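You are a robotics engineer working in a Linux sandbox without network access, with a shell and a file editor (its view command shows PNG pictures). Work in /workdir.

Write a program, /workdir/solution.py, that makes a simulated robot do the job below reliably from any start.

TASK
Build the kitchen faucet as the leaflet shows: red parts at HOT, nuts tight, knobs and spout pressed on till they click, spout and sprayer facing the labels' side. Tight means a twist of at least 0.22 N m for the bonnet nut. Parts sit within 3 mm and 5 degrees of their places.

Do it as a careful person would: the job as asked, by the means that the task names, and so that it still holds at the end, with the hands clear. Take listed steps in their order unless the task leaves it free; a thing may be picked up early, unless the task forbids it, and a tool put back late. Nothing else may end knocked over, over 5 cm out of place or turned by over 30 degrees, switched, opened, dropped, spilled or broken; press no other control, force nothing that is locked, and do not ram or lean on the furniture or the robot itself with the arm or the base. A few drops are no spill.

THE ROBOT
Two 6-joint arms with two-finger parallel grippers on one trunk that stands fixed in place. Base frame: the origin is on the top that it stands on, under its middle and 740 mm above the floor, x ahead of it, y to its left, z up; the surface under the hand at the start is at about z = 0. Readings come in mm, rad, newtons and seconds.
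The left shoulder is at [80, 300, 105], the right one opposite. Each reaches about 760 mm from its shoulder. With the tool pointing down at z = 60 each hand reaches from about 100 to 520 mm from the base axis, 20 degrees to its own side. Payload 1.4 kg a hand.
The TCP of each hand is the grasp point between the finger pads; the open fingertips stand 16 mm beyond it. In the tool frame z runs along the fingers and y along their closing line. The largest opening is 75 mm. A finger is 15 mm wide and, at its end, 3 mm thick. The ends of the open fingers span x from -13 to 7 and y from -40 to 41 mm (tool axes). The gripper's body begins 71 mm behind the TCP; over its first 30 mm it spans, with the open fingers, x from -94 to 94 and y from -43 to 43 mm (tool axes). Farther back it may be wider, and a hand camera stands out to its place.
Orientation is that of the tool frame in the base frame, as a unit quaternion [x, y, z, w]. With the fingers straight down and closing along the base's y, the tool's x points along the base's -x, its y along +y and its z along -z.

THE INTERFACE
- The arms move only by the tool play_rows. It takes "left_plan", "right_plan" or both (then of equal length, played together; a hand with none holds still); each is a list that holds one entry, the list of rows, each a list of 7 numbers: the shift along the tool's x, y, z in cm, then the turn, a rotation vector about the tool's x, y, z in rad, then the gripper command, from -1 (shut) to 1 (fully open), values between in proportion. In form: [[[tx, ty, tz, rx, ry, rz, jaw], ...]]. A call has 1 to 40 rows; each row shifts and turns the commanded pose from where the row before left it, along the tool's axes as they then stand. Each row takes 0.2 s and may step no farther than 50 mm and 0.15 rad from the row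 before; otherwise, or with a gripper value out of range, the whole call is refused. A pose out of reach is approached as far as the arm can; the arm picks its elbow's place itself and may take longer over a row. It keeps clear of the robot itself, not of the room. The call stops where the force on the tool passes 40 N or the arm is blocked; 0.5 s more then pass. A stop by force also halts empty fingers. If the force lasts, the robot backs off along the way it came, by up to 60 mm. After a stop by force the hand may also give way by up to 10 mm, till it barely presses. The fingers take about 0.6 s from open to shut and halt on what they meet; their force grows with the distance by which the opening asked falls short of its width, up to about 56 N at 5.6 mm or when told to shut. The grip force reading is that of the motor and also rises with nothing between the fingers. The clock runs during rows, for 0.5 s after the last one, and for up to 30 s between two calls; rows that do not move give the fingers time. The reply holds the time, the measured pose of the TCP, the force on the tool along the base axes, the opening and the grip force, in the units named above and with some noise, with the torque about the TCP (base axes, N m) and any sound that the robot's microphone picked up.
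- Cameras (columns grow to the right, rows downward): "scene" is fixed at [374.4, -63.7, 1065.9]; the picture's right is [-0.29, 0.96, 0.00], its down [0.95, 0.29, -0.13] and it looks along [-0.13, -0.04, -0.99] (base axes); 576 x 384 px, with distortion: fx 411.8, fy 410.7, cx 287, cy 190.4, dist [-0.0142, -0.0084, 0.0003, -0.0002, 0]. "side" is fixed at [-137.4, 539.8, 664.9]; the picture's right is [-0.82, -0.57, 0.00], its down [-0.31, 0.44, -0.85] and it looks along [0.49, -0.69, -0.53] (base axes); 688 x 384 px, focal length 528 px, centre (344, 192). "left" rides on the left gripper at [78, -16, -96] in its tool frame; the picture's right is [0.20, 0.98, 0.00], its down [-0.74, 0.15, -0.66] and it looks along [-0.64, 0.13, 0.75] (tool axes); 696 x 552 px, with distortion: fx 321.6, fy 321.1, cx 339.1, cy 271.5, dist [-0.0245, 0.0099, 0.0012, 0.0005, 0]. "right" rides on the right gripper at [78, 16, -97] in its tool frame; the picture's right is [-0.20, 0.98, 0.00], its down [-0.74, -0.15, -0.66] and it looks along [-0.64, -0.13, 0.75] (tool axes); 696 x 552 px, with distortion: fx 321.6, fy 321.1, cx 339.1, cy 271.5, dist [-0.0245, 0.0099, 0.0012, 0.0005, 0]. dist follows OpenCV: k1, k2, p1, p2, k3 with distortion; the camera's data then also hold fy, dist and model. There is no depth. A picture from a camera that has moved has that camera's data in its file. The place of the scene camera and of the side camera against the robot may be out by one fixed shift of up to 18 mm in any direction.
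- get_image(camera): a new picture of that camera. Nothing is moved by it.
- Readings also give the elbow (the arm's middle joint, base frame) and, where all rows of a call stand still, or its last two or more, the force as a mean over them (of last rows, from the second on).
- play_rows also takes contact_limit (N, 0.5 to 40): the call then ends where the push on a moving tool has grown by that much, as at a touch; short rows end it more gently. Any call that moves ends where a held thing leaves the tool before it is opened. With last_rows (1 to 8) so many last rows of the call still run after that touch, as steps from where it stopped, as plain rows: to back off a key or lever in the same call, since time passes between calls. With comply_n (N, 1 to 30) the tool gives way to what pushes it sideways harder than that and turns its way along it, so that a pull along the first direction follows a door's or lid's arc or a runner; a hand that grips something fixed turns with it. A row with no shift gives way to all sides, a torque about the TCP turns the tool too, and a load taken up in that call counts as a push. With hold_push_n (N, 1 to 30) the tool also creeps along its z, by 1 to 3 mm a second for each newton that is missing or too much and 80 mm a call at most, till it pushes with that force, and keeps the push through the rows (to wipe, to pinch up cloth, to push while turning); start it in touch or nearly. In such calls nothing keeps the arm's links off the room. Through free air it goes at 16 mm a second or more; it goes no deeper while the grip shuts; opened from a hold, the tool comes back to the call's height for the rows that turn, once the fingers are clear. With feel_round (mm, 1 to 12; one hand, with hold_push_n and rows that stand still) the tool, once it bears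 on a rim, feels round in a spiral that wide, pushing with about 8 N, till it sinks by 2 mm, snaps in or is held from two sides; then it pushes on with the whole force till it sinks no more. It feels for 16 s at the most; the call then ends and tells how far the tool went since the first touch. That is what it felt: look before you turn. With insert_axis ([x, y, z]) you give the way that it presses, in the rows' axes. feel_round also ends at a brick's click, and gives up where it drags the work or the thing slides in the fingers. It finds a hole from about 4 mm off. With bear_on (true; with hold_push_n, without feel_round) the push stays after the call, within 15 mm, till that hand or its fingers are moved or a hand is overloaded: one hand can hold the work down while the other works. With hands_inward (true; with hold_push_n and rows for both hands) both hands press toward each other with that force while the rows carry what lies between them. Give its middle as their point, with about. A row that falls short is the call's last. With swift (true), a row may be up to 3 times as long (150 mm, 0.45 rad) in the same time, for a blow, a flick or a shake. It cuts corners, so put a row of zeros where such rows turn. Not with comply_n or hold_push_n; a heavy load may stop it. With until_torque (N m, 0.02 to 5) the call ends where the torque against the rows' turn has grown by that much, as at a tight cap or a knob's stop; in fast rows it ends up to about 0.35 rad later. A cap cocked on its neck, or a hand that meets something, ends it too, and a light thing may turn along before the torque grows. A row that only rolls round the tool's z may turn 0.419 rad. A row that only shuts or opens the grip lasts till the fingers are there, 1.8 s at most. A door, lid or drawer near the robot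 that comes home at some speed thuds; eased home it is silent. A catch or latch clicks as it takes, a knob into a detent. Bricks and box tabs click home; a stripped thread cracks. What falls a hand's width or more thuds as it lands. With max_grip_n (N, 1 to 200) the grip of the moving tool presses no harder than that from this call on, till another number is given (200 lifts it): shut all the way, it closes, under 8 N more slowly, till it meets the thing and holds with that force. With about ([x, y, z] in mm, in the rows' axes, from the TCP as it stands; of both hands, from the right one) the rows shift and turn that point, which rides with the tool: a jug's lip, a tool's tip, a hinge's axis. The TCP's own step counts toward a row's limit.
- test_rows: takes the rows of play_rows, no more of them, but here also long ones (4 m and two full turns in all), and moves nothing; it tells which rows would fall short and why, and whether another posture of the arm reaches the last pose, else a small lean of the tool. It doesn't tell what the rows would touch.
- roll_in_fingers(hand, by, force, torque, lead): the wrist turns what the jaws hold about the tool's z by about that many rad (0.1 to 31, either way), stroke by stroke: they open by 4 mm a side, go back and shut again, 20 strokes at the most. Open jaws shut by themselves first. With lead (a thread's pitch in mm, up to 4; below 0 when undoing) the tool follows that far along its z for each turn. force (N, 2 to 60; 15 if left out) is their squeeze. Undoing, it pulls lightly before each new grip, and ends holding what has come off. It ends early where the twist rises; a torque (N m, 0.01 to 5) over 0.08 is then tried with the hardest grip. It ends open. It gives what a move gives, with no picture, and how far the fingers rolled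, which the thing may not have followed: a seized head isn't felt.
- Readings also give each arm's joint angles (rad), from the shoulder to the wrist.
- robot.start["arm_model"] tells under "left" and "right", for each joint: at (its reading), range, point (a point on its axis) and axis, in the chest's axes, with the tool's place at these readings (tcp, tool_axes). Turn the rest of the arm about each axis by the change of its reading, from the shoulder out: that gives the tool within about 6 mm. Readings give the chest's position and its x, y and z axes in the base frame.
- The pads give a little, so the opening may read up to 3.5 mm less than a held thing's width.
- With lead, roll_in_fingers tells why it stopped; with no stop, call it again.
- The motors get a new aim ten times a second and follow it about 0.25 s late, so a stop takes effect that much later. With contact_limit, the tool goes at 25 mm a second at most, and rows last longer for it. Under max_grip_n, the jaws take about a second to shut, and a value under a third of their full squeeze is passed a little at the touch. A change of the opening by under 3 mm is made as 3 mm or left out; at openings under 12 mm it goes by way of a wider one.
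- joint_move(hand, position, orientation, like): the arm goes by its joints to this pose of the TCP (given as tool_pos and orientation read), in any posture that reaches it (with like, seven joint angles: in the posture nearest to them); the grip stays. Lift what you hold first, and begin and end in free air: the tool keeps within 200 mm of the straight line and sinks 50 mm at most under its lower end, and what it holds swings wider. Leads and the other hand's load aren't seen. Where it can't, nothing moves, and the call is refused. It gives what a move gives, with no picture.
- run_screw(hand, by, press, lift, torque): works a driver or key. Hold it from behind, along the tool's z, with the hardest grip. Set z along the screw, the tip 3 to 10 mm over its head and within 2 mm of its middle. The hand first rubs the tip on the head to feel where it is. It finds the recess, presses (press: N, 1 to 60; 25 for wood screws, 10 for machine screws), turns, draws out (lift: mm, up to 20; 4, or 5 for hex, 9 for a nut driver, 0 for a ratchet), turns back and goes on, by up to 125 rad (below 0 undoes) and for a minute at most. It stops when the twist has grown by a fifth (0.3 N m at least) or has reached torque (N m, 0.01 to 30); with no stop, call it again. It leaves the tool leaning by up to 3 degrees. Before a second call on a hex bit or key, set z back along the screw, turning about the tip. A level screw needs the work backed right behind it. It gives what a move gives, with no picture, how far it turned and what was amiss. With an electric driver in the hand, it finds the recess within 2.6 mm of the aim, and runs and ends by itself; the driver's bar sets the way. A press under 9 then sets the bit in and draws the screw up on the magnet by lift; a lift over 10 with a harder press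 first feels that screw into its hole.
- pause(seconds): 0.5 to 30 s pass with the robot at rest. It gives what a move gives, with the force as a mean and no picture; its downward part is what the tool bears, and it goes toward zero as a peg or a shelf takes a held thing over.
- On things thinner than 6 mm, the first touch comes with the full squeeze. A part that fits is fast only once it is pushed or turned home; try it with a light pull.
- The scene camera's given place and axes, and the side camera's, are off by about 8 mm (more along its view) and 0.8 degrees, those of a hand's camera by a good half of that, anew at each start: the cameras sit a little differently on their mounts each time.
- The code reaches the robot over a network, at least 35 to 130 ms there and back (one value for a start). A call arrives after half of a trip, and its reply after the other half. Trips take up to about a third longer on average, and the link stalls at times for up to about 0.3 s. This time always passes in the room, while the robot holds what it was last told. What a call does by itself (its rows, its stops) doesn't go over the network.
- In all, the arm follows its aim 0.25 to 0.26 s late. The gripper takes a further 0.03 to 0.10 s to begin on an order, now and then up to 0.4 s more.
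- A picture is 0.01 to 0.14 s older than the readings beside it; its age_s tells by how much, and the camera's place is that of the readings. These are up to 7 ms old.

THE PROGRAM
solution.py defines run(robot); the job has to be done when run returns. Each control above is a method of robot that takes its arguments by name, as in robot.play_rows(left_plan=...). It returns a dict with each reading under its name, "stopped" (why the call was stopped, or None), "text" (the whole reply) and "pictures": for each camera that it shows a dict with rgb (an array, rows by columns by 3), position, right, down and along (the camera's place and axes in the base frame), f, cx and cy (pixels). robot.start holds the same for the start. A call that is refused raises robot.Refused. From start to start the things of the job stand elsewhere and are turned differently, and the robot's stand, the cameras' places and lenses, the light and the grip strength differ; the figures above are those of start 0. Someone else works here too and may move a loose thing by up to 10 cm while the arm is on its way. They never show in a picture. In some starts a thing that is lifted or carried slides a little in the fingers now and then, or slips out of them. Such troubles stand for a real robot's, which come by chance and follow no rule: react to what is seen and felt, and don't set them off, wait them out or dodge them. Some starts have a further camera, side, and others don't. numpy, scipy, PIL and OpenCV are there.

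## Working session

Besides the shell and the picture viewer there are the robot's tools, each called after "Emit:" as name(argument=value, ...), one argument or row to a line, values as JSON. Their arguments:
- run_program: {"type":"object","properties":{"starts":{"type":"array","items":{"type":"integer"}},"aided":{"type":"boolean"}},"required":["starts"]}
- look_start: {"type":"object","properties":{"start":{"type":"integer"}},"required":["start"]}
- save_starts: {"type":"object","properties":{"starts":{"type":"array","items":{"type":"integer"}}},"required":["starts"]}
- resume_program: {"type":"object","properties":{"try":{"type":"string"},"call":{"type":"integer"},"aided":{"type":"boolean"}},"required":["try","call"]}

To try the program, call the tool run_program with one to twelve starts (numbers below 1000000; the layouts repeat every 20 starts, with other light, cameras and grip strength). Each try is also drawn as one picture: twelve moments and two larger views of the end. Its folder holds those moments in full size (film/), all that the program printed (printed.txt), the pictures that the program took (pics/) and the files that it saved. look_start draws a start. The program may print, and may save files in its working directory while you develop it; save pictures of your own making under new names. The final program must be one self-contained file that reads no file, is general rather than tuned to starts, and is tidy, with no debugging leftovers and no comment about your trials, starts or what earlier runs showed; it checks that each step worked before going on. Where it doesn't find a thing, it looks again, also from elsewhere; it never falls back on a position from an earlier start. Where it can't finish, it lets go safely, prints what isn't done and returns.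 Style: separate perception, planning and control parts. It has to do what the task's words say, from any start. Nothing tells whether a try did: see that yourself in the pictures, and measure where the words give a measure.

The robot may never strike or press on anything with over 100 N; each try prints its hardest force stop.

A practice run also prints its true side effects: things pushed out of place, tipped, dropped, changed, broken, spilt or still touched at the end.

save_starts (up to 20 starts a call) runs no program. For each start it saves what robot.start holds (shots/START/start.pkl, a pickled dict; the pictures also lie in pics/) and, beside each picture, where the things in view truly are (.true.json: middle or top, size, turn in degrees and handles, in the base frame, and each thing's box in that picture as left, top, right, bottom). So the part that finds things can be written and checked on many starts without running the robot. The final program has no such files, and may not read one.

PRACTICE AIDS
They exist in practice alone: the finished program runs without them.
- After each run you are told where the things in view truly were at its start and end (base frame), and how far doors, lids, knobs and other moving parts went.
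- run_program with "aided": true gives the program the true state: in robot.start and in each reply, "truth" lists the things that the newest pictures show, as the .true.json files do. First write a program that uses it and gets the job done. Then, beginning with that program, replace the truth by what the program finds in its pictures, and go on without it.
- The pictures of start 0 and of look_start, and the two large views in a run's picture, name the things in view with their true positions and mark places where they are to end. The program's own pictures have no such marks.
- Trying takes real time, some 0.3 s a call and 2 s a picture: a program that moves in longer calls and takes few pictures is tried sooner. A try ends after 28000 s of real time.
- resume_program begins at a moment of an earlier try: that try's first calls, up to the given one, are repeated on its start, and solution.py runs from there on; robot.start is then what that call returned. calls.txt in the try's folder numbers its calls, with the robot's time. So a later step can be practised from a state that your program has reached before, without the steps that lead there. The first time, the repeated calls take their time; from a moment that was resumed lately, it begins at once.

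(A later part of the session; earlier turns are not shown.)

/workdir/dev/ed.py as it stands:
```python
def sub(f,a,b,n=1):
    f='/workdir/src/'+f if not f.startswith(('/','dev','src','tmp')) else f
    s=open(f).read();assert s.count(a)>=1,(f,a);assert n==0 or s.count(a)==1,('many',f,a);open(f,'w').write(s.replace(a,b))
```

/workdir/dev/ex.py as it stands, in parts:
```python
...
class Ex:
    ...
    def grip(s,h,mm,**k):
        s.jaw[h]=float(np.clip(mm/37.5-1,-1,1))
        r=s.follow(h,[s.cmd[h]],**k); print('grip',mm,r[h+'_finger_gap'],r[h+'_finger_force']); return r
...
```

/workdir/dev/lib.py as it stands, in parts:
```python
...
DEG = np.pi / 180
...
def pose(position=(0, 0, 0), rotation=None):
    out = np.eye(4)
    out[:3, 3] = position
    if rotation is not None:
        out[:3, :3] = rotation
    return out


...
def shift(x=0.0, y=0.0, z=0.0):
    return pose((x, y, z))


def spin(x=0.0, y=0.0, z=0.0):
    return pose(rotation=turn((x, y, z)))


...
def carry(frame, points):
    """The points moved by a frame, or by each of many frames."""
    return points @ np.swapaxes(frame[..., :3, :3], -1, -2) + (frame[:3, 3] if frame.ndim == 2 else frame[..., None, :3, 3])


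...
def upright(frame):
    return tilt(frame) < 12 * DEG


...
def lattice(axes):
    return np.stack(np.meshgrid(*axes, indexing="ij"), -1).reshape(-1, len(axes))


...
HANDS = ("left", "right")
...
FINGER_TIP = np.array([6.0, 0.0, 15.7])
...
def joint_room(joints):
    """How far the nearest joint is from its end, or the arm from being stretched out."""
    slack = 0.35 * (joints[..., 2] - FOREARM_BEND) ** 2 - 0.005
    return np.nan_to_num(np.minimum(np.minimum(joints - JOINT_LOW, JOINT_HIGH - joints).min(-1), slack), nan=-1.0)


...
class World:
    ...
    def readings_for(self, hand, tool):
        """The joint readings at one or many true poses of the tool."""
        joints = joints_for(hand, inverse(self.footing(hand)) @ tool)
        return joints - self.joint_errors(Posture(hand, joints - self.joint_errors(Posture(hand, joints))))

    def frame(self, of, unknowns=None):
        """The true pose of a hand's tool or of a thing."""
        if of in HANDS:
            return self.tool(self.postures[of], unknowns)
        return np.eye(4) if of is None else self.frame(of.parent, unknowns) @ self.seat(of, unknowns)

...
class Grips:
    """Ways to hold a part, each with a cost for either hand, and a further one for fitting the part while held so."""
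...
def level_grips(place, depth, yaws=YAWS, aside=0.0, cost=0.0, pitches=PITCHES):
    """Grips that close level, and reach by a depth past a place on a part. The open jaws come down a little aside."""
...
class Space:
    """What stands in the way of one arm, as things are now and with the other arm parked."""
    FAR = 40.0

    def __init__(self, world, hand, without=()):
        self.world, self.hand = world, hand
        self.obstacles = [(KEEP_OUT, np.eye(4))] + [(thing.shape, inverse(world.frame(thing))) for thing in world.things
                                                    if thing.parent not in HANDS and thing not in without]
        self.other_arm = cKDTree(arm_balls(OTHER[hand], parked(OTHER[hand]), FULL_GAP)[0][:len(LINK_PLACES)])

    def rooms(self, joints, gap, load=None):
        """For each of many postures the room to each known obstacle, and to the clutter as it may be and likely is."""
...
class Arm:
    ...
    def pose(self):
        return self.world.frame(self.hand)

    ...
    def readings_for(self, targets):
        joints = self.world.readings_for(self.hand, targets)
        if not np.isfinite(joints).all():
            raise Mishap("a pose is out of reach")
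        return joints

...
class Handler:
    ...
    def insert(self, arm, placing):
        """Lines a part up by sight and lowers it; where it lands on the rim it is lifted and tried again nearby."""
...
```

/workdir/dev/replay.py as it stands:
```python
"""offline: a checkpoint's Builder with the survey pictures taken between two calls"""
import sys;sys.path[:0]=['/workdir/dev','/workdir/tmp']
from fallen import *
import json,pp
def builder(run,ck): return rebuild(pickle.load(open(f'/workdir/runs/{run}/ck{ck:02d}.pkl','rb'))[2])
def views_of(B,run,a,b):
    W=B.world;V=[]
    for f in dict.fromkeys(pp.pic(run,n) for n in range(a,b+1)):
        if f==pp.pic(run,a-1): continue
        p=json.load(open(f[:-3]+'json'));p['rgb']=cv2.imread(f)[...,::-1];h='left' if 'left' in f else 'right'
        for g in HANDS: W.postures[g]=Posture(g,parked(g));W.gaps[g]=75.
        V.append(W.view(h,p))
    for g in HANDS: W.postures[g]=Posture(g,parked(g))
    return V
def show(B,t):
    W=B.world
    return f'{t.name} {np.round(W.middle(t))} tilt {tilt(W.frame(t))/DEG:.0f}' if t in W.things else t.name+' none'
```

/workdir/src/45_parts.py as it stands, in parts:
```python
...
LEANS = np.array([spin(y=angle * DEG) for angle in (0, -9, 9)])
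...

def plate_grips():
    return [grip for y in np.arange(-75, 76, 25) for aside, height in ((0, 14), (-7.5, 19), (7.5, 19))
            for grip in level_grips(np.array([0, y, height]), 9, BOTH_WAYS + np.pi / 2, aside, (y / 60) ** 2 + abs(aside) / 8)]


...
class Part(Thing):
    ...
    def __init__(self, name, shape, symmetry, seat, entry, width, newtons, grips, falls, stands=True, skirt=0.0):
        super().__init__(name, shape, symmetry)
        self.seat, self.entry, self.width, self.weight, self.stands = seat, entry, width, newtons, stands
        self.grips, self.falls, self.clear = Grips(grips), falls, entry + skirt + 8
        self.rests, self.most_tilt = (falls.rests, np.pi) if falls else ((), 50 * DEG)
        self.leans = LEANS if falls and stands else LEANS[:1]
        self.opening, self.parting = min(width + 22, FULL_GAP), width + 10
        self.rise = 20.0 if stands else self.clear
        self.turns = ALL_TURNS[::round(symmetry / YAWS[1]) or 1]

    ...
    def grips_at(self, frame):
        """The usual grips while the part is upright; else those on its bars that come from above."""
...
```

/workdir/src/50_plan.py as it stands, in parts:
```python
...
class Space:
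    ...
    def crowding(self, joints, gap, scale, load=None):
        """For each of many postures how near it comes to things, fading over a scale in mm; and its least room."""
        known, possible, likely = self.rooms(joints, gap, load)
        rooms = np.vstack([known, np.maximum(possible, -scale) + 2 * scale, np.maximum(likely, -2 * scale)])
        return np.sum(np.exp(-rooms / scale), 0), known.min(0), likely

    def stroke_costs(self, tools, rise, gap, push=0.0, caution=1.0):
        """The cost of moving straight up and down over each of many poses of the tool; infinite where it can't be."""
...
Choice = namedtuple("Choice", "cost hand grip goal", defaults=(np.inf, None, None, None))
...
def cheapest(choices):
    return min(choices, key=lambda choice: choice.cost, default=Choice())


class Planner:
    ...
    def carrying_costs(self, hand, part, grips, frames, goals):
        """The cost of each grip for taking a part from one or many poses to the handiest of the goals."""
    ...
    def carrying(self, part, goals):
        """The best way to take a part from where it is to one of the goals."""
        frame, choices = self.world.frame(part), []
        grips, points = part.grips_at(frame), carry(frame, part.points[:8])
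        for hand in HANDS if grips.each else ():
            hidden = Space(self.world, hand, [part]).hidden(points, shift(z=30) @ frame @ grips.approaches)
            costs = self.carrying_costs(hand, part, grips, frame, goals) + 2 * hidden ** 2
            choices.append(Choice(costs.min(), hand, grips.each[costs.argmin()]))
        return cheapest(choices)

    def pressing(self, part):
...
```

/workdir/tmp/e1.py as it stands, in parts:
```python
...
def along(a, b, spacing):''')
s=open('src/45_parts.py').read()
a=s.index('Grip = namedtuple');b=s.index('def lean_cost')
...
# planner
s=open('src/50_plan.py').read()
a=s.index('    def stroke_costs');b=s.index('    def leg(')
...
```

```bash
cd /workdir && cat > tmp/r5.py <<'E'
import sys;sys.path.insert(0,'/workdir/dev')
from replay import *
run,ck,name=sys.argv[1],int(sys.argv[2]),sys.argv[3]
B=builder(run,ck);W=B.world;part=[p for p in B.kit.parts if p.name==name][0];F=W.frame(part);print(show(B,part))
ys=np.arange(0,360,5);ps=np.arange(-45,61,5)
G=Grips(level_grips(7.5*UP,4.5,ys*DEG,pitches=ps*DEG))
for h in HANDS:
    S=Space(W,h,[part]);names=['stand']+[t.name for t in W.things if t.parent not in HANDS and t is not part]+['table','other arm','own arm']
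    T=pose(F[:3,3])@G.approaches;J=W.readings_for(h,np.array([shift(z=z)@T for z in np.linspace(0,part.rise,3)]));jr=joint_room(J).min(0)
    rows=[]
    for i in np.where(jr>0)[0]:
        k,p,l=S.rooms(J[:,i],part.opening);m=k.min(1);m[names.index('table')]+=10;o=np.argsort(m)[:3];rows.append((m.min(),round(jr[i],2),'yaw',ys[i%len(ys)],'pitch',ps[i//len(ys)],[(names[j],round(float(m[j]))) for j in o],(J[0,i]/DEG).round()))
    print(h,len(rows));[print('  ',*r[1:]) for r in sorted(rows,key=lambda r:-r[0])[:14]]
E
python3 tmp/r5.py 045_start619 11 "spout ring"
```

```text
spout ring [ 150. -302.    7.] tilt 0
left 117
   0.03 yaw 45 pitch -40 [('stand', 3), ('table', 9), ('red knob', 40)] [ -68.   65.   43.   54.  128. -117.]
   0.02 yaw 45 pitch -35 [('stand', 3), ('table', 12), ('red knob', 40)] [ -69.   69.   34.   62.  123. -116.]
   0.01 yaw 45 pitch -45 [('table', -1), ('stand', 3), ('blue knob', 39)] [ -67.   64.   50.   46.  132. -117.]
   0.01 yaw 40 pitch -45 [('table', -1), ('stand', 5), ('blue knob', 22)] [ -67.   72.   32.   60.  134. -110.]
   0.06 yaw 225 pitch 55 [('table', -4), ('stand', 2), ('red knob', 40)] [-71.  63.  44.  43. 139.  52.]
   0.14 yaw 230 pitch 55 [('table', -4), ('stand', -2), ('red knob', 40)] [-71.  57.  54.  32. 136.  46.]
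   0.22 yaw 235 pitch 55 [('stand', -6), ('table', -4), ('red knob', 40)] [-72.  54.  62.  24. 132.  40.]
   0.28 yaw 240 pitch 55 [('stand', -10), ('table', -4), ('red knob', 40)] [-73.  51.  68.  18. 128.  34.]
   0.07 yaw 230 pitch 50 [('stand', -11), ('table', 9), ('red knob', 40)] [-72.  61.  45.  43. 132.  48.]
   0.34 yaw 245 pitch 55 [('stand', -13), ('table', -4), ('other arm', 39)] [-73.  49.  73.  12. 124.  29.]
   0.13 yaw 235 pitch 50 [('stand', -14), ('table', 9), ('other arm', 38)] [-73.  57.  53.  34. 129.  42.]
   0.03 yaw 220 pitch 60 [('table', -16), ('stand', 5), ('red knob', 40)] [-69.  67.  38.  47. 146.  58.]
   0.13 yaw 225 pitch 60 [('table', -16), ('stand', 2), ('red knob', 40)] [-70.  60.  53.  33. 143.  50.]
   0.22 yaw 230 pitch 60 [('table', -16), ('stand', 0), ('red knob', 40)] [-70.  55.  62.  22. 140.  43.]
right 965
   0.38 yaw 310 pitch -10 [('own arm', 0), ('stand', 2), ('spout', 8)] [-21. -18. 148.  61.  87.  26.]
   0.36 yaw 305 pitch -15 [('stand', 0), ('spout', 1), ('own arm', 2)] [-26. -14. 146.  62.  84.  26.]
   0.39 yaw 315 pitch -5 [('stand', -1), ('own arm', -1), ('table', 13)] [-16. -24. 149.  60.  89.  26.]
   0.35 yaw 305 pitch -20 [('spout', -1), ('stand', 0), ('side sprayer', 3)] [-28.  -8. 144.  62.  83.  23.]
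   0.38 yaw 315 pitch -10 [('stand', -2), ('own arm', 4), ('spout', 6)] [-19. -18. 147.  61.  87.  23.]
   0.35 yaw 300 pitch -20 [('stand', -2), ('spout', 0), ('side sprayer', 1)] [-31.  -9. 145.  62.  82.  26.]
   0.36 yaw 310 pitch -15 [('spout', -3), ('stand', 2), ('own arm', 6)] [-23. -12. 145.  62.  85.  23.]
   0.36 yaw 300 pitch -15 [('own arm', -3), ('stand', -2), ('spout', 5)] [-28. -15. 147.  62.  84.  29.]
   0.32 yaw 315 pitch -25 [('holder', -3), ('spout', -2), ('stand', 4)] [-24.   0. 140.  64.  83.  17.]
   0.32 yaw 310 pitch -25 [('holder', -3), ('side sprayer', 1), ('stand', 2)] [-27.  -1. 141.  64.  82.  19.]
   0.33 yaw 305 pitch -25 [('holder', -3), ('side sprayer', -1), ('stand', 0)] [-30.  -2. 142.  64.  81.  21.]
   0.33 yaw 300 pitch -25 [('side sprayer', -3), ('holder', -3), ('spout', -2)] [-33.  -3. 143.  63.  80.  23.]
   0.37 yaw 305 pitch -10 [('own arm', -4), ('stand', 0), ('side sprayer', 10)] [-23. -19. 148.  61.  86.  29.]
   0.34 yaw 310 pitch -20 [('spout', -5), ('stand', 2), ('side sprayer', 4)] [-25.  -7. 143.  63.  83.  21.]
```

```bash
cd /workdir && python3 - <<'E'
import sys;sys.path.insert(0,'dev')
from ed import sub
sub('45_parts.py','''        self.leans = LEANS if falls and stands else LEANS[:1]
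''','''        self.leans = LEANS if falls and stands else LEANS[:1]
        self.finer_grips = Grips(varied(grips, (-5, 0, 5) if falls and stands else (0,), (-5, 0, 5)))
''')
sub('45_parts.py','''def plate_grips():''','''def varied(grips, yaws, pitches):
    """The grips, each turned by so many degrees about the part's axis, and about the line between the fingertips."""
    changes = [(spin(z=yaw), pose(FINGER_TIP) @ spin(y=pitch) @ pose(-FINGER_TIP)) for yaw, pitch in lattice([yaws, pitches]) * DEG]
    return [grip._replace(tool=about_part @ grip.tool @ about_tips) for grip in grips for about_part, about_tips in changes]


def plate_grips():''')
sub('50_plan.py','''        """The best way to take a part from where it is to one of the goals."""
        frame, choices = self.world.frame(part), []
        grips, points = part.grips_at(frame), carry(frame, part.points[:8])
        for hand in HANDS if grips.each else ():
            hidden = Space(self.world, hand, [part]).hidden(points, shift(z=30) @ frame @ grips.approaches)
            costs = self.carrying_costs(hand, part, grips, frame, goals) + 2 * hidden ** 2
            choices.append(Choice(costs.min(), hand, grips.each[costs.argmin()]))
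        return cheapest(choices)
''','''        """The best way to take a part from where it is to one of the goals; in a tight spot, from a finer choice."""
        frame, choices = self.world.frame(part), []
        for grips in [part.grips_at(frame)] + [part.finer_grips] * bool(upright(frame)):
            for hand in HANDS if grips.each and cheapest(choices).cost > 7 else ():
                tools = shift(z=30) @ frame @ grips.approaches
                hidden = Space(self.world, hand, [part]).hidden(carry(frame, part.points[:8]), tools)
                costs = self.carrying_costs(hand, part, grips, frame, goals) + 2 * hidden ** 2
                choices.append(Choice(costs.min(), hand, grips.each[costs.argmin()]))
        return cheapest(choices)
''')
sub('50_plan.py','''        """For each of many postures how near it comes to things, fading over a scale in mm; and its least room."""
        known, possible, likely = self.rooms(joints, gap, load)
        rooms = np.vstack([known, np.maximum(possible, -scale) + 2 * scale, np.maximum(likely, -2 * scale)])
''','''        """For each of many postures how near it comes to things, fading over a scale in mm; and its least room.
        Too little room to the robot itself counts less there: that has a margin, and the robot keeps clear by itself."""
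        known, possible, likely = self.rooms(joints, gap, load)
        rooms = np.vstack([known, np.maximum(possible, -scale) + 2 * scale, np.maximum(likely, -2 * scale)])
        known[[0, -1]] = np.maximum(known[[0, -1]], known[[0, -1]] / 3)
''')
E
python3 build.py; python3 tmp/r4.py 045_start619 11 "spout ring" | grep take; for l in $(seq 0 19); do echo -n "$l: "; for d in runs/0{31,33,37,38,40,41,44,45}_start*; do s=${d##*start}; [ $((s%20)) -eq $l ] && [ -f $d/ck01.pkl ] && echo -n "$(basename $d)($(ls $d/ck*.pkl | wc -l)) "; done; echo; done
```

```text
left take [inf inf inf inf]
right take [10.29   inf   inf   inf]
0: 041_start520(15) 
1: 041_start521(17) 045_start601(18) 
2: 041_start522(17) 
3: 033_start3(18) 041_start523(10) 045_start603(18) 
4: 033_start4(18) 041_start524(17) 045_start604(18) 
5: 031_start5(18) 041_start525(18) 
6: 033_start6(10) 044_start526(14) 045_start606(18) 
7: 033_start7(18) 044_start527(13) 
8: 033_start8(18) 044_start528(18) 045_start608(18) 
9: 033_start9(18) 044_start529(17) 
10: 031_start10(18) 044_start530(18) 
11: 031_start11(13) 038_start411(18) 044_start531(17) 
12: 031_start12(18) 
13: 
14: 038_start414(18) 
15: 038_start415(18) 
16: 037_start316(13) 038_start416(18) 
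17: 037_start317(18) 
18: 037_start318(17) 038_start418(18) 
19: 038_start419(18) 045_start619(12) 
```

```bash
cd /workdir && ls && wc -l src/*.py && cat solution.py && ls runs | tail -30
```

```text
build.py
crop
dev
lg
mont.py
pics
runs
shots
solution.py
src
start0
tmp
    16 src/00_head.py
   118 src/10_geometry.py
   200 src/15_solids.py
    74 src/20_kit.py
   166 src/22_arm_model.py
   110 src/30_view.py
   146 src/32_belief.py
   297 src/34_world.py
   337 src/36_find.py
   191 src/45_parts.py
   271 src/50_plan.py
   182 src/60_arm.py
   517 src/70_job.py
  2625 total
import sys; sys.path.insert(0,'/workdir/dev')
from dbg import *
def run(robot):
    drive(robot)
038_start418
038_start419
039_start406
039_start414
039_start415
039_start419
040_start406
040_start414
040_start415
040_start419
041_start520
041_start521
041_start522
041_start523
041_start524
041_start525
042_start523
043_start524
044_start526
044_start527
044_start528
044_start529
044_start530
044_start531
045_start601
045_start603
045_start604
045_start606
045_start608
045_start619
```

```bash
cd /workdir && cat src/50_plan.py
```

```text
# ======================================================================================
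# Planning: free space, ways through it, and the choice of a hand and a grip
# ======================================================================================

def overview(hand, swing, yaw=35 * DEG, roll=110 * DEG):
    """A posture well above everything, with the camera looking down; the angles count toward the robot's middle."""
    inward = -SIDE[hand]
    return np.array([inward * swing, -10 * DEG, 85 * DEG, 85 * DEG, np.pi / 2 - inward * yaw, inward * roll])


def parked(hand):
    return overview(hand, -105 * DEG)


def survey_postures(hand, number):
    """Where a hand looks from in a survey; every other survey looks from elsewhere. It ends parked."""
    outward, inward = ((30,), (40, 5, -30, -65)) if hand == "left" else ((-30, 10, 50), (30, -5, -40, -75))
    yaw, roll, offset = ((35, 110, 0), (45, 75, -17))[number % 2]
    return [overview(hand, (swing + offset) * DEG, sign * yaw * DEG, sign * roll * DEG)
            for sign, swings in ((-1, outward), (1, inward)) for swing in swings] + [parked(hand)]


def raised(hand, joints, heights):
    """Postures with the tool straight above where it is, leaning outward no more than the arm demands."""
    tool, axis = tool_pose(hand, joints), np.array([np.sin(joints[0]), -np.cos(joints[0]), 0])
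    leans = [turn(axis * lean) @ tool[:3, :3] for lean in np.arange(0, 80, 3) * DEG]
    options = joints_for(hand, np.array([[pose(tool[:3, 3] + height * UP, lean) for lean in leans] for height in heights]))
    merits = np.minimum(joint_room(options), 0.05) - 0.001 * np.arange(len(leans))
    return [row[merit.argmax()] for row, merit in zip(options, merits) if merit.max() > -0.04] or [joints]


def hubs(joints):
    """Postures high over the table, at the swing and roll of the given one."""
    return [np.r_[joints[0], np.array(middle) * DEG, joints[5]] for middle in ((8, 85, 60, 90), (-10, 85, 80, 90))]


class Space:
    """What stands in the way of one arm, as things are now and with the other arm parked."""
    FAR = 40.0

    def __init__(self, world, hand, without=()):
        self.world, self.hand = world, hand
        self.obstacles = [(KEEP_OUT, np.eye(4))] + [(thing.shape, inverse(world.frame(thing))) for thing in world.things
                                                    if thing.parent not in HANDS and thing not in without]
        self.other_arm = cKDTree(arm_balls(OTHER[hand], parked(OTHER[hand]), FULL_GAP)[0][:len(LINK_PLACES)])

    def rooms(self, joints, gap, load=None):
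        """For each of many postures the room to each known obstacle, and to the clutter as it may be and likely is."""
        postures = Posture(self.hand, joints)
        centres, radii = self.world.balls(postures, gap)
        if load:
            centres = np.concatenate([centres, carry(self.world.tool(postures) @ self.world.seat(load), load.points)], 1)
            radii = np.r_[radii, np.full(len(load.points), 2.0)]
        distances = [shape.distance(carry(inward, centres), self.FAR + radii.max()) for shape, inward in self.obstacles]
        distances += [centres[..., 2], self.other_arm.query(centres, distance_upper_bound=150)[0] - 50]
        shoulder, elbow = np.moveaxis(links(self.hand, joints)[0][:, :2, None], 1, 0)
        share = np.clip(np.sum((centres - shoulder) * (elbow - shoulder), -1, keepdims=True) / UPPER_ARM ** 2, 0, 1)
        distances.append(np.linalg.norm(centres - shoulder - share * (elbow - shoulder), axis=-1) - 50)
        distances[-1][:, :len(LINK_PLACES)] = np.inf
        rooms = np.minimum((np.array(distances + self.world.clutter.distances(centres)) - radii).min(2), self.FAR)
        return rooms[:-2], rooms[-2], rooms[-1]

    def crowding(self, joints, gap, scale, load=None):
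        """For each of many postures how near it comes to things, fading over a scale in mm; and its least room.
        Too little room to the robot itself counts less there: that has a margin, and the robot keeps clear by itself."""
        known, possible, likely = self.rooms(joints, gap, load)
        rooms = np.vstack([known, np.maximum(possible, -scale) + 2 * scale, np.maximum(likely, -2 * scale)])
        known[[0, -1]] = np.maximum(known[[0, -1]], known[[0, -1]] / 3)
        return np.sum(np.exp(-rooms / scale), 0), known.min(0), likely

    def stroke_costs(self, tools, rise, gap, push=0.0, caution=1.0):
        """The cost of moving straight up and down over each of many poses of the tool; infinite where it can't be."""
        def costs_of(some):
            joints = self.world.readings_for(self.hand, np.array([shift(z=height) @ some for height in np.linspace(0, rise, 3)]))
            pressing = joints[0] + give(self.hand, joints[0], -push * UP, np.zeros(3))
            reserve = np.minimum(joint_room(joints).min(0), joint_room(pressing) + 0.02)
            found, fine = np.full(len(some), np.inf), reserve > -0.005
            if fine.any():
                crowding, room, _ = (part.reshape(3, -1) for part in self.crowding(joints[:, fine].reshape(-1, 6), gap, 6.0))
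                risky = (reserve[fine] < 0.03) | (room.min(0) < 1.5)
                total = crowding.max(0) + caution * np.exp(-reserve[fine] / 0.07) + 6 * risky
                found[fine] = np.where(room.min(0) > -2, total, np.inf)
            return found

        centres, radii = gripper_balls(self.hand, round(gap))
        costs, likely = np.full(tools.shape[:-2], np.inf), tools[..., 2, 2] < -0.15
        for centre, radius in zip(centres[radii > 12], radii[radii > 12]):
            likely &= tools[..., 2, :3] @ centre + tools[..., 2, 3] > radius - 2
        if likely.any():
            first, back = kinds(tools[likely].reshape(-1, 16))
            batches = np.array_split(tools[likely][first], len(first) // 500 + 1)
            costs[likely] = np.concatenate([costs_of(batch) for batch in batches])[back]
        return costs

    def hidden(self, points, tools):
        """For each of many poses of the tool, the share of some points that things hide from the hand's camera."""
        eyes = np.repeat((tools @ CAMERA_MOUNT[self.hand])[:, :3, 3], len(points), 0)
        points = np.tile(points, (len(tools), 1))
        behind = [shape.hides(carry(inward, points), carry(inward, eyes)) for shape, inward in self.obstacles[1:]]
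        return np.any(behind, 0).reshape(len(tools), -1).mean(1)

    def leg(self, start, end, gap):
        """The cost and the least room of going from one posture to another by the joints."""
        ends = carry(tool_pose(self.hand, np.linspace(start, end, 5)), np.array([[0, 0, 15], [90, 0, -100], [-90, 0, -90]]))
        length = np.linalg.norm(np.diff(ends, axis=0), axis=2).sum(0).max()
        crowding, room, likely = self.crowding(np.linspace(start, end, int(length / 20) + 3), gap, 9.0,
                                               self.world.held_by(self.hand))
        least = min(room[1:-1].min(), likely[1:-1].min() + 15)
        return 40 + length * (1 + 25 * crowding.mean()) + 600 * np.exp(-least / 3), least

    def way_out(self, load):
        """The sideways shift over the table after which a held thing can be lifted without catching anywhere."""
        shifts = np.vstack([np.zeros(3), ring_of(10, 0, 5.3)[0], ring_of(20, 0, 10.5)[0]])
        stages = [(0.5, 0), (1, 0), (1, 10), (1, 20), (1, 35)]
        tools = np.array([[pose(share * way + height * UP) for way in shifts] for share, height in stages])
        joints = self.world.readings_for(self.hand, tools @ self.world.frame(self.hand))
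        rooms = self.rooms(np.nan_to_num(joints).reshape(-1, 6), self.world.gaps[self.hand], load)[0]
        costs = np.exp(-rooms / 3).sum(0).reshape(len(stages), -1).sum(0) + 0.03 * np.linalg.norm(shifts, axis=1)
        return shifts[np.argmin(costs + 100 * (joint_room(joints[1]) < 0))]

    def route(self, goal, gap):
        """A way to a posture, as pairs of a posture and the least room on the way to it."""
        start, heights = self.world.joints(self.hand), (30, 65, 110, 170, 240)
        nodes = [start, goal] + [node for end in (start, goal) for node in raised(self.hand, end, heights) + hubs(end)]
        places = tool_pose(self.hand, np.array(nodes))[:, :3, 3]
        costs, rooms = 40 + 2 * np.linalg.norm(places[:, None] - places, axis=2), {}
        while True:
            before, way = dijkstra(costs, indices=0, return_predecessors=True)[1], [1]
            while way[0]:
                way.insert(0, before[way[0]])
            legs = list(zip(way, way[1:]))
            if all(leg in rooms for leg in legs):
                return [(nodes[b], rooms[a, b]) for a, b in legs]
            for a, b in legs:
                if (a, b) not in rooms:
                    costs[a, b], rooms[a, b] = self.leg(nodes[a], nodes[b], gap)


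Choice = namedtuple("Choice", "cost hand grip goal", defaults=(np.inf, None, None, None))
Goals = namedtuple("Goals", "parent frames costs", defaults=(0.0,))


def cheapest(choices):
    return min(choices, key=lambda choice: choice.cost, default=Choice())


class Planner:
    """Chooses hands, grips and places."""

    def __init__(self, world):
        self.world, self.tried, self.shunned = world, None, []

    def shun(self):
        """Notes that the grip tried last has led to a mishap."""
        self.shunned, self.tried = self.shunned + [self.tried] * (self.tried is not None), None

    def taking_costs(self, hand, part, grips, frames, rise, push=0.0):
        """The cost of each grip on a part at one or many poses. Grips like one that failed cost more."""
        tools = frames[..., None, :, :] @ grips.approaches
        costs = grips.costs[hand] + Space(self.world, hand, [part]).stroke_costs(tools, rise, part.opening, push)
        for number, tool in enumerate(tool for which, thing, tool in self.shunned if (which, thing) == (hand, part)):
            costs += (1 + number) * np.exp(-np.sum(((tools - tool) * [1, 1, 1, 0.02]) ** 2, (-2, -1)) / 0.3)
        return costs + 0.1 * np.linalg.norm((tools - self.world.frame(hand))[..., :3, :3], axis=(-2, -1)) ** 0.5

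    def placing_costs(self, hand, part, tools, goals):
        """For each of the tool's poses on a part the cost of reaching each goal, in each lean that is allowed there."""
        leans = LEANS[:1] if goals.parent else part.leans
        tools = (self.world.frame(goals.parent) @ goals.frames)[:, None] @ tools[:, None, None] @ leans
        costs = Space(self.world, hand, [part]).stroke_costs(tools, part.clear, part.parting, caution=1 if part.stands else 4)
        return costs + np.reshape(goals.costs, (-1, 1)) + 1.5 * (np.arange(len(leans)) > 0)

    def carrying_costs(self, hand, part, grips, frames, goals):
        """The cost of each grip for taking a part from one or many poses to the handiest of the goals."""
        costs = self.taking_costs(hand, part, grips, frames, part.rise) + (grips.fitting[hand] if goals.parent else 0.0)
        least, placing = np.min(np.atleast_2d(costs), 0), np.full(costs.shape[-1], np.inf)
        best = np.argsort(least)[:min(np.isfinite(least).sum(), 250)]
        if len(best):
            first, back = kinds(grips.tools[best].reshape(-1, 16) if part.symmetry else grips.tools[best, 2])
            placing[best] = self.placing_costs(hand, part, grips.tools[best[first]], goals).min((1, 2))[back]
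        return costs + placing

    def carrying(self, part, goals):
        """The best way to take a part from where it is to one of the goals; in a tight spot, from a finer choice."""
        frame, choices = self.world.frame(part), []
        for grips in [part.grips_at(frame)] + [part.finer_grips] * bool(upright(frame)):
            for hand in HANDS if grips.each and cheapest(choices).cost > 7 else ():
                tools = shift(z=30) @ frame @ grips.approaches
                hidden = Space(self.world, hand, [part]).hidden(carry(frame, part.points[:8]), tools)
                costs = self.carrying_costs(hand, part, grips, frame, goals) + 2 * hidden ** 2
                choices.append(Choice(costs.min(), hand, grips.each[costs.argmin()]))
        return cheapest(choices)

    def pressing(self, part):
        """The best way to hold a seated part for pressing it home: upright and near its axis."""
        grips, frame = part.grips, self.world.frame(part)
        extra = np.sum((grips.tools[:, :2, 3] / 12) ** 2, 1) + lean_cost(np.arccos(-grips.tools[:, 2, 2]))
        return cheapest(Choice(cost, hand, grip) for hand in HANDS
                        for cost, grip in zip(self.taking_costs(hand, part, grips, frame, 12.0, PRESS) + extra, grips.each))

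    def turning(self, part, frame, angle):
        """The best way to turn a seated part by as much of an angle as one stroke can; the goal is that much."""
        angles, choices = np.linspace(0, angle, int(np.ceil(abs(angle) / YAWS[1] - 0.01)) + 1), []
        for hand in HANDS:
            costs = self.taking_costs(hand, part, part.grips, frame @ np.array([spin(z=yaw) for yaw in angles]), 8.0)
            totals = np.maximum.accumulate(costs, 0)[1:] + 0.8 * angle / angles[1:, None]
            step, grip = np.unravel_index(totals.argmin(), totals.shape)
            choices.append(Choice(totals[step, grip], hand, part.grips.each[grip], angles[step + 1]))
        return cheapest(choices)

    def viewing(self, place, distance, eyes):
        """The best way to look at a place from nearby, and from elsewhere than some eyes; the goal is the tool's pose."""
        ways, choices = lattice([YAWS, np.arange(0, 70, 10) * DEG, [0.0, 50.0, 110.0]]), []
        tools = np.array([pose(place, aim(yaw, pitch)) @ shift(z=-distance - more) for yaw, pitch, more in ways])
        for hand in HANDS:
            costs = Space(self.world, hand).stroke_costs(tools, 0.0, FULL_GAP) + lean_cost(ways[:, 1]) + ways[:, 2] / 40
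            for eye in eyes:
                costs += 3 * np.exp(-np.sum(((tools @ CAMERA_MOUNT[hand])[:, :3, 3] - eye) ** 2, 1) / 100 ** 2)
            choices.append(Choice(costs.min(), hand, None, tools[costs.argmin()]))
        return cheapest(choices)

    def table_spots(self, part, rest, near):
        """Free poses of a part on the table in one of its rests, by preference near a place."""
        yaws = np.arange(0, part.period(rest) or DEG, 45 * DEG)
        places = lattice([np.arange(120.0, 460, 20), np.arange(-300.0, 301, 20), yaws])
        frames = pose_array(places * [1, 1, 0], about_axis(2, places[:, 2])) @ resting(part.shape, rest)
        points = carry(frames, part.points[:30])
        rooms = [shape.distance(carry(inward, points), 70) for shape, inward in Space(self.world, HANDS[0], [part]).obstacles]
        rooms = np.min(rooms + self.world.clutter.distances(points), (0, 2))
        merits = np.where(rooms > 15, rooms - 0.15 * np.linalg.norm(places[:, :2] - near, axis=1), -np.inf)
        return frames[spread_out(places, merits, [45, 45, 0.5], 4 + 4 * len(yaws))]

    def stopovers(self, part, goals):
        """Places on the table where a part can be taken anew, each with the cost of going on to one of the goals.
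        A fallen part may also be laid down again, at worst just as it lies."""
        frames, costs, rests = [np.zeros((0, 4, 4))], [np.zeros(0)], {UPRIGHT: 0.0} if part.stands else {}
        if not upright(self.world.frame(part)):
            rests |= {rest_of(self.world.frame(part)): 6.0} | {rest: 0.0 for rest in part.rests if rest != UPSIDE_DOWN}
        for rest, extra in rests.items():
            if len(spots := self.table_spots(part, rest, (240, 0))):
                grips = part.grips_at(spots[0])
                onward = extra + np.min([self.carrying_costs(hand, part, grips, spots, goals) for hand in HANDS], (0, 2), initial=np.inf)
                frames.append(part.alike(spots[np.isfinite(onward)], rest))
                costs.append(np.repeat(onward[np.isfinite(onward)], len(part.alike(spots[:1], rest))))
        return Goals(None, np.vstack(frames), np.concatenate(costs))

    def holder_places(self, part, holder, holes, origins):
        """Poses of a part in free holes of the holder. The holder topples unless the part's middle lies over it, or
        the part stands as it did in its own hole. Origins are the poses on the holder that parts were drawn from."""
        def overhang(frames):
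            return holder.shape.distance(carry(frames, part.shape.middle[None])[:, 0] * [1, 1, 0] + UP, 60)

        frames = inverse(self.world.frame(holder)) @ np.vstack([hole @ ALL_TURNS for hole in holes])
        allowed = np.full(len(frames), 10.0)
        for owner, origin in origins.items():
            same = np.linalg.norm((frames - origin)[:, :2, 3], axis=1) < 25
            allowed[same] = max(overhang(origin[None])[0] + 2, 10) if owner is part else -np.inf
        points = carry(self.world.frame(holder) @ frames, part.points)
        rooms = [shape.distance(carry(inward, points)) for shape, inward in Space(self.world, HANDS[0], [part, holder]).obstacles]
        fine = (overhang(frames) < allowed) & (np.min(rooms, (0, 2)) > 8)
        return Goals(holder, frames, np.where(fine, 0.1 * np.maximum(overhang(frames), 0), np.inf))

    def resting_places(self, part):
        """Places on the table that are handy for a held part. It had best stand firm; at worst it leans as it is held."""
        frame, rests = self.world.frame(part), (UPRIGHT, *part.rests)
        groups = [part.alike(self.table_spots(part, rest, frame[:2, 3]), rest) for rest in rests]
        as_held = self.table_spots(part, rest_of(frame), frame[:2, 3])
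        groups += [as_held, shift(z=12) @ as_held]
        costs = np.repeat([4.0 * ((rest == UPRIGHT) != part.stands) for rest in rests] + [15, 25], [len(group) for group in groups])
        return Goals(None, np.vstack(groups), costs + np.linalg.norm((np.vstack(groups) - frame)[:, :3], axis=(1, 2)) / 200)
```

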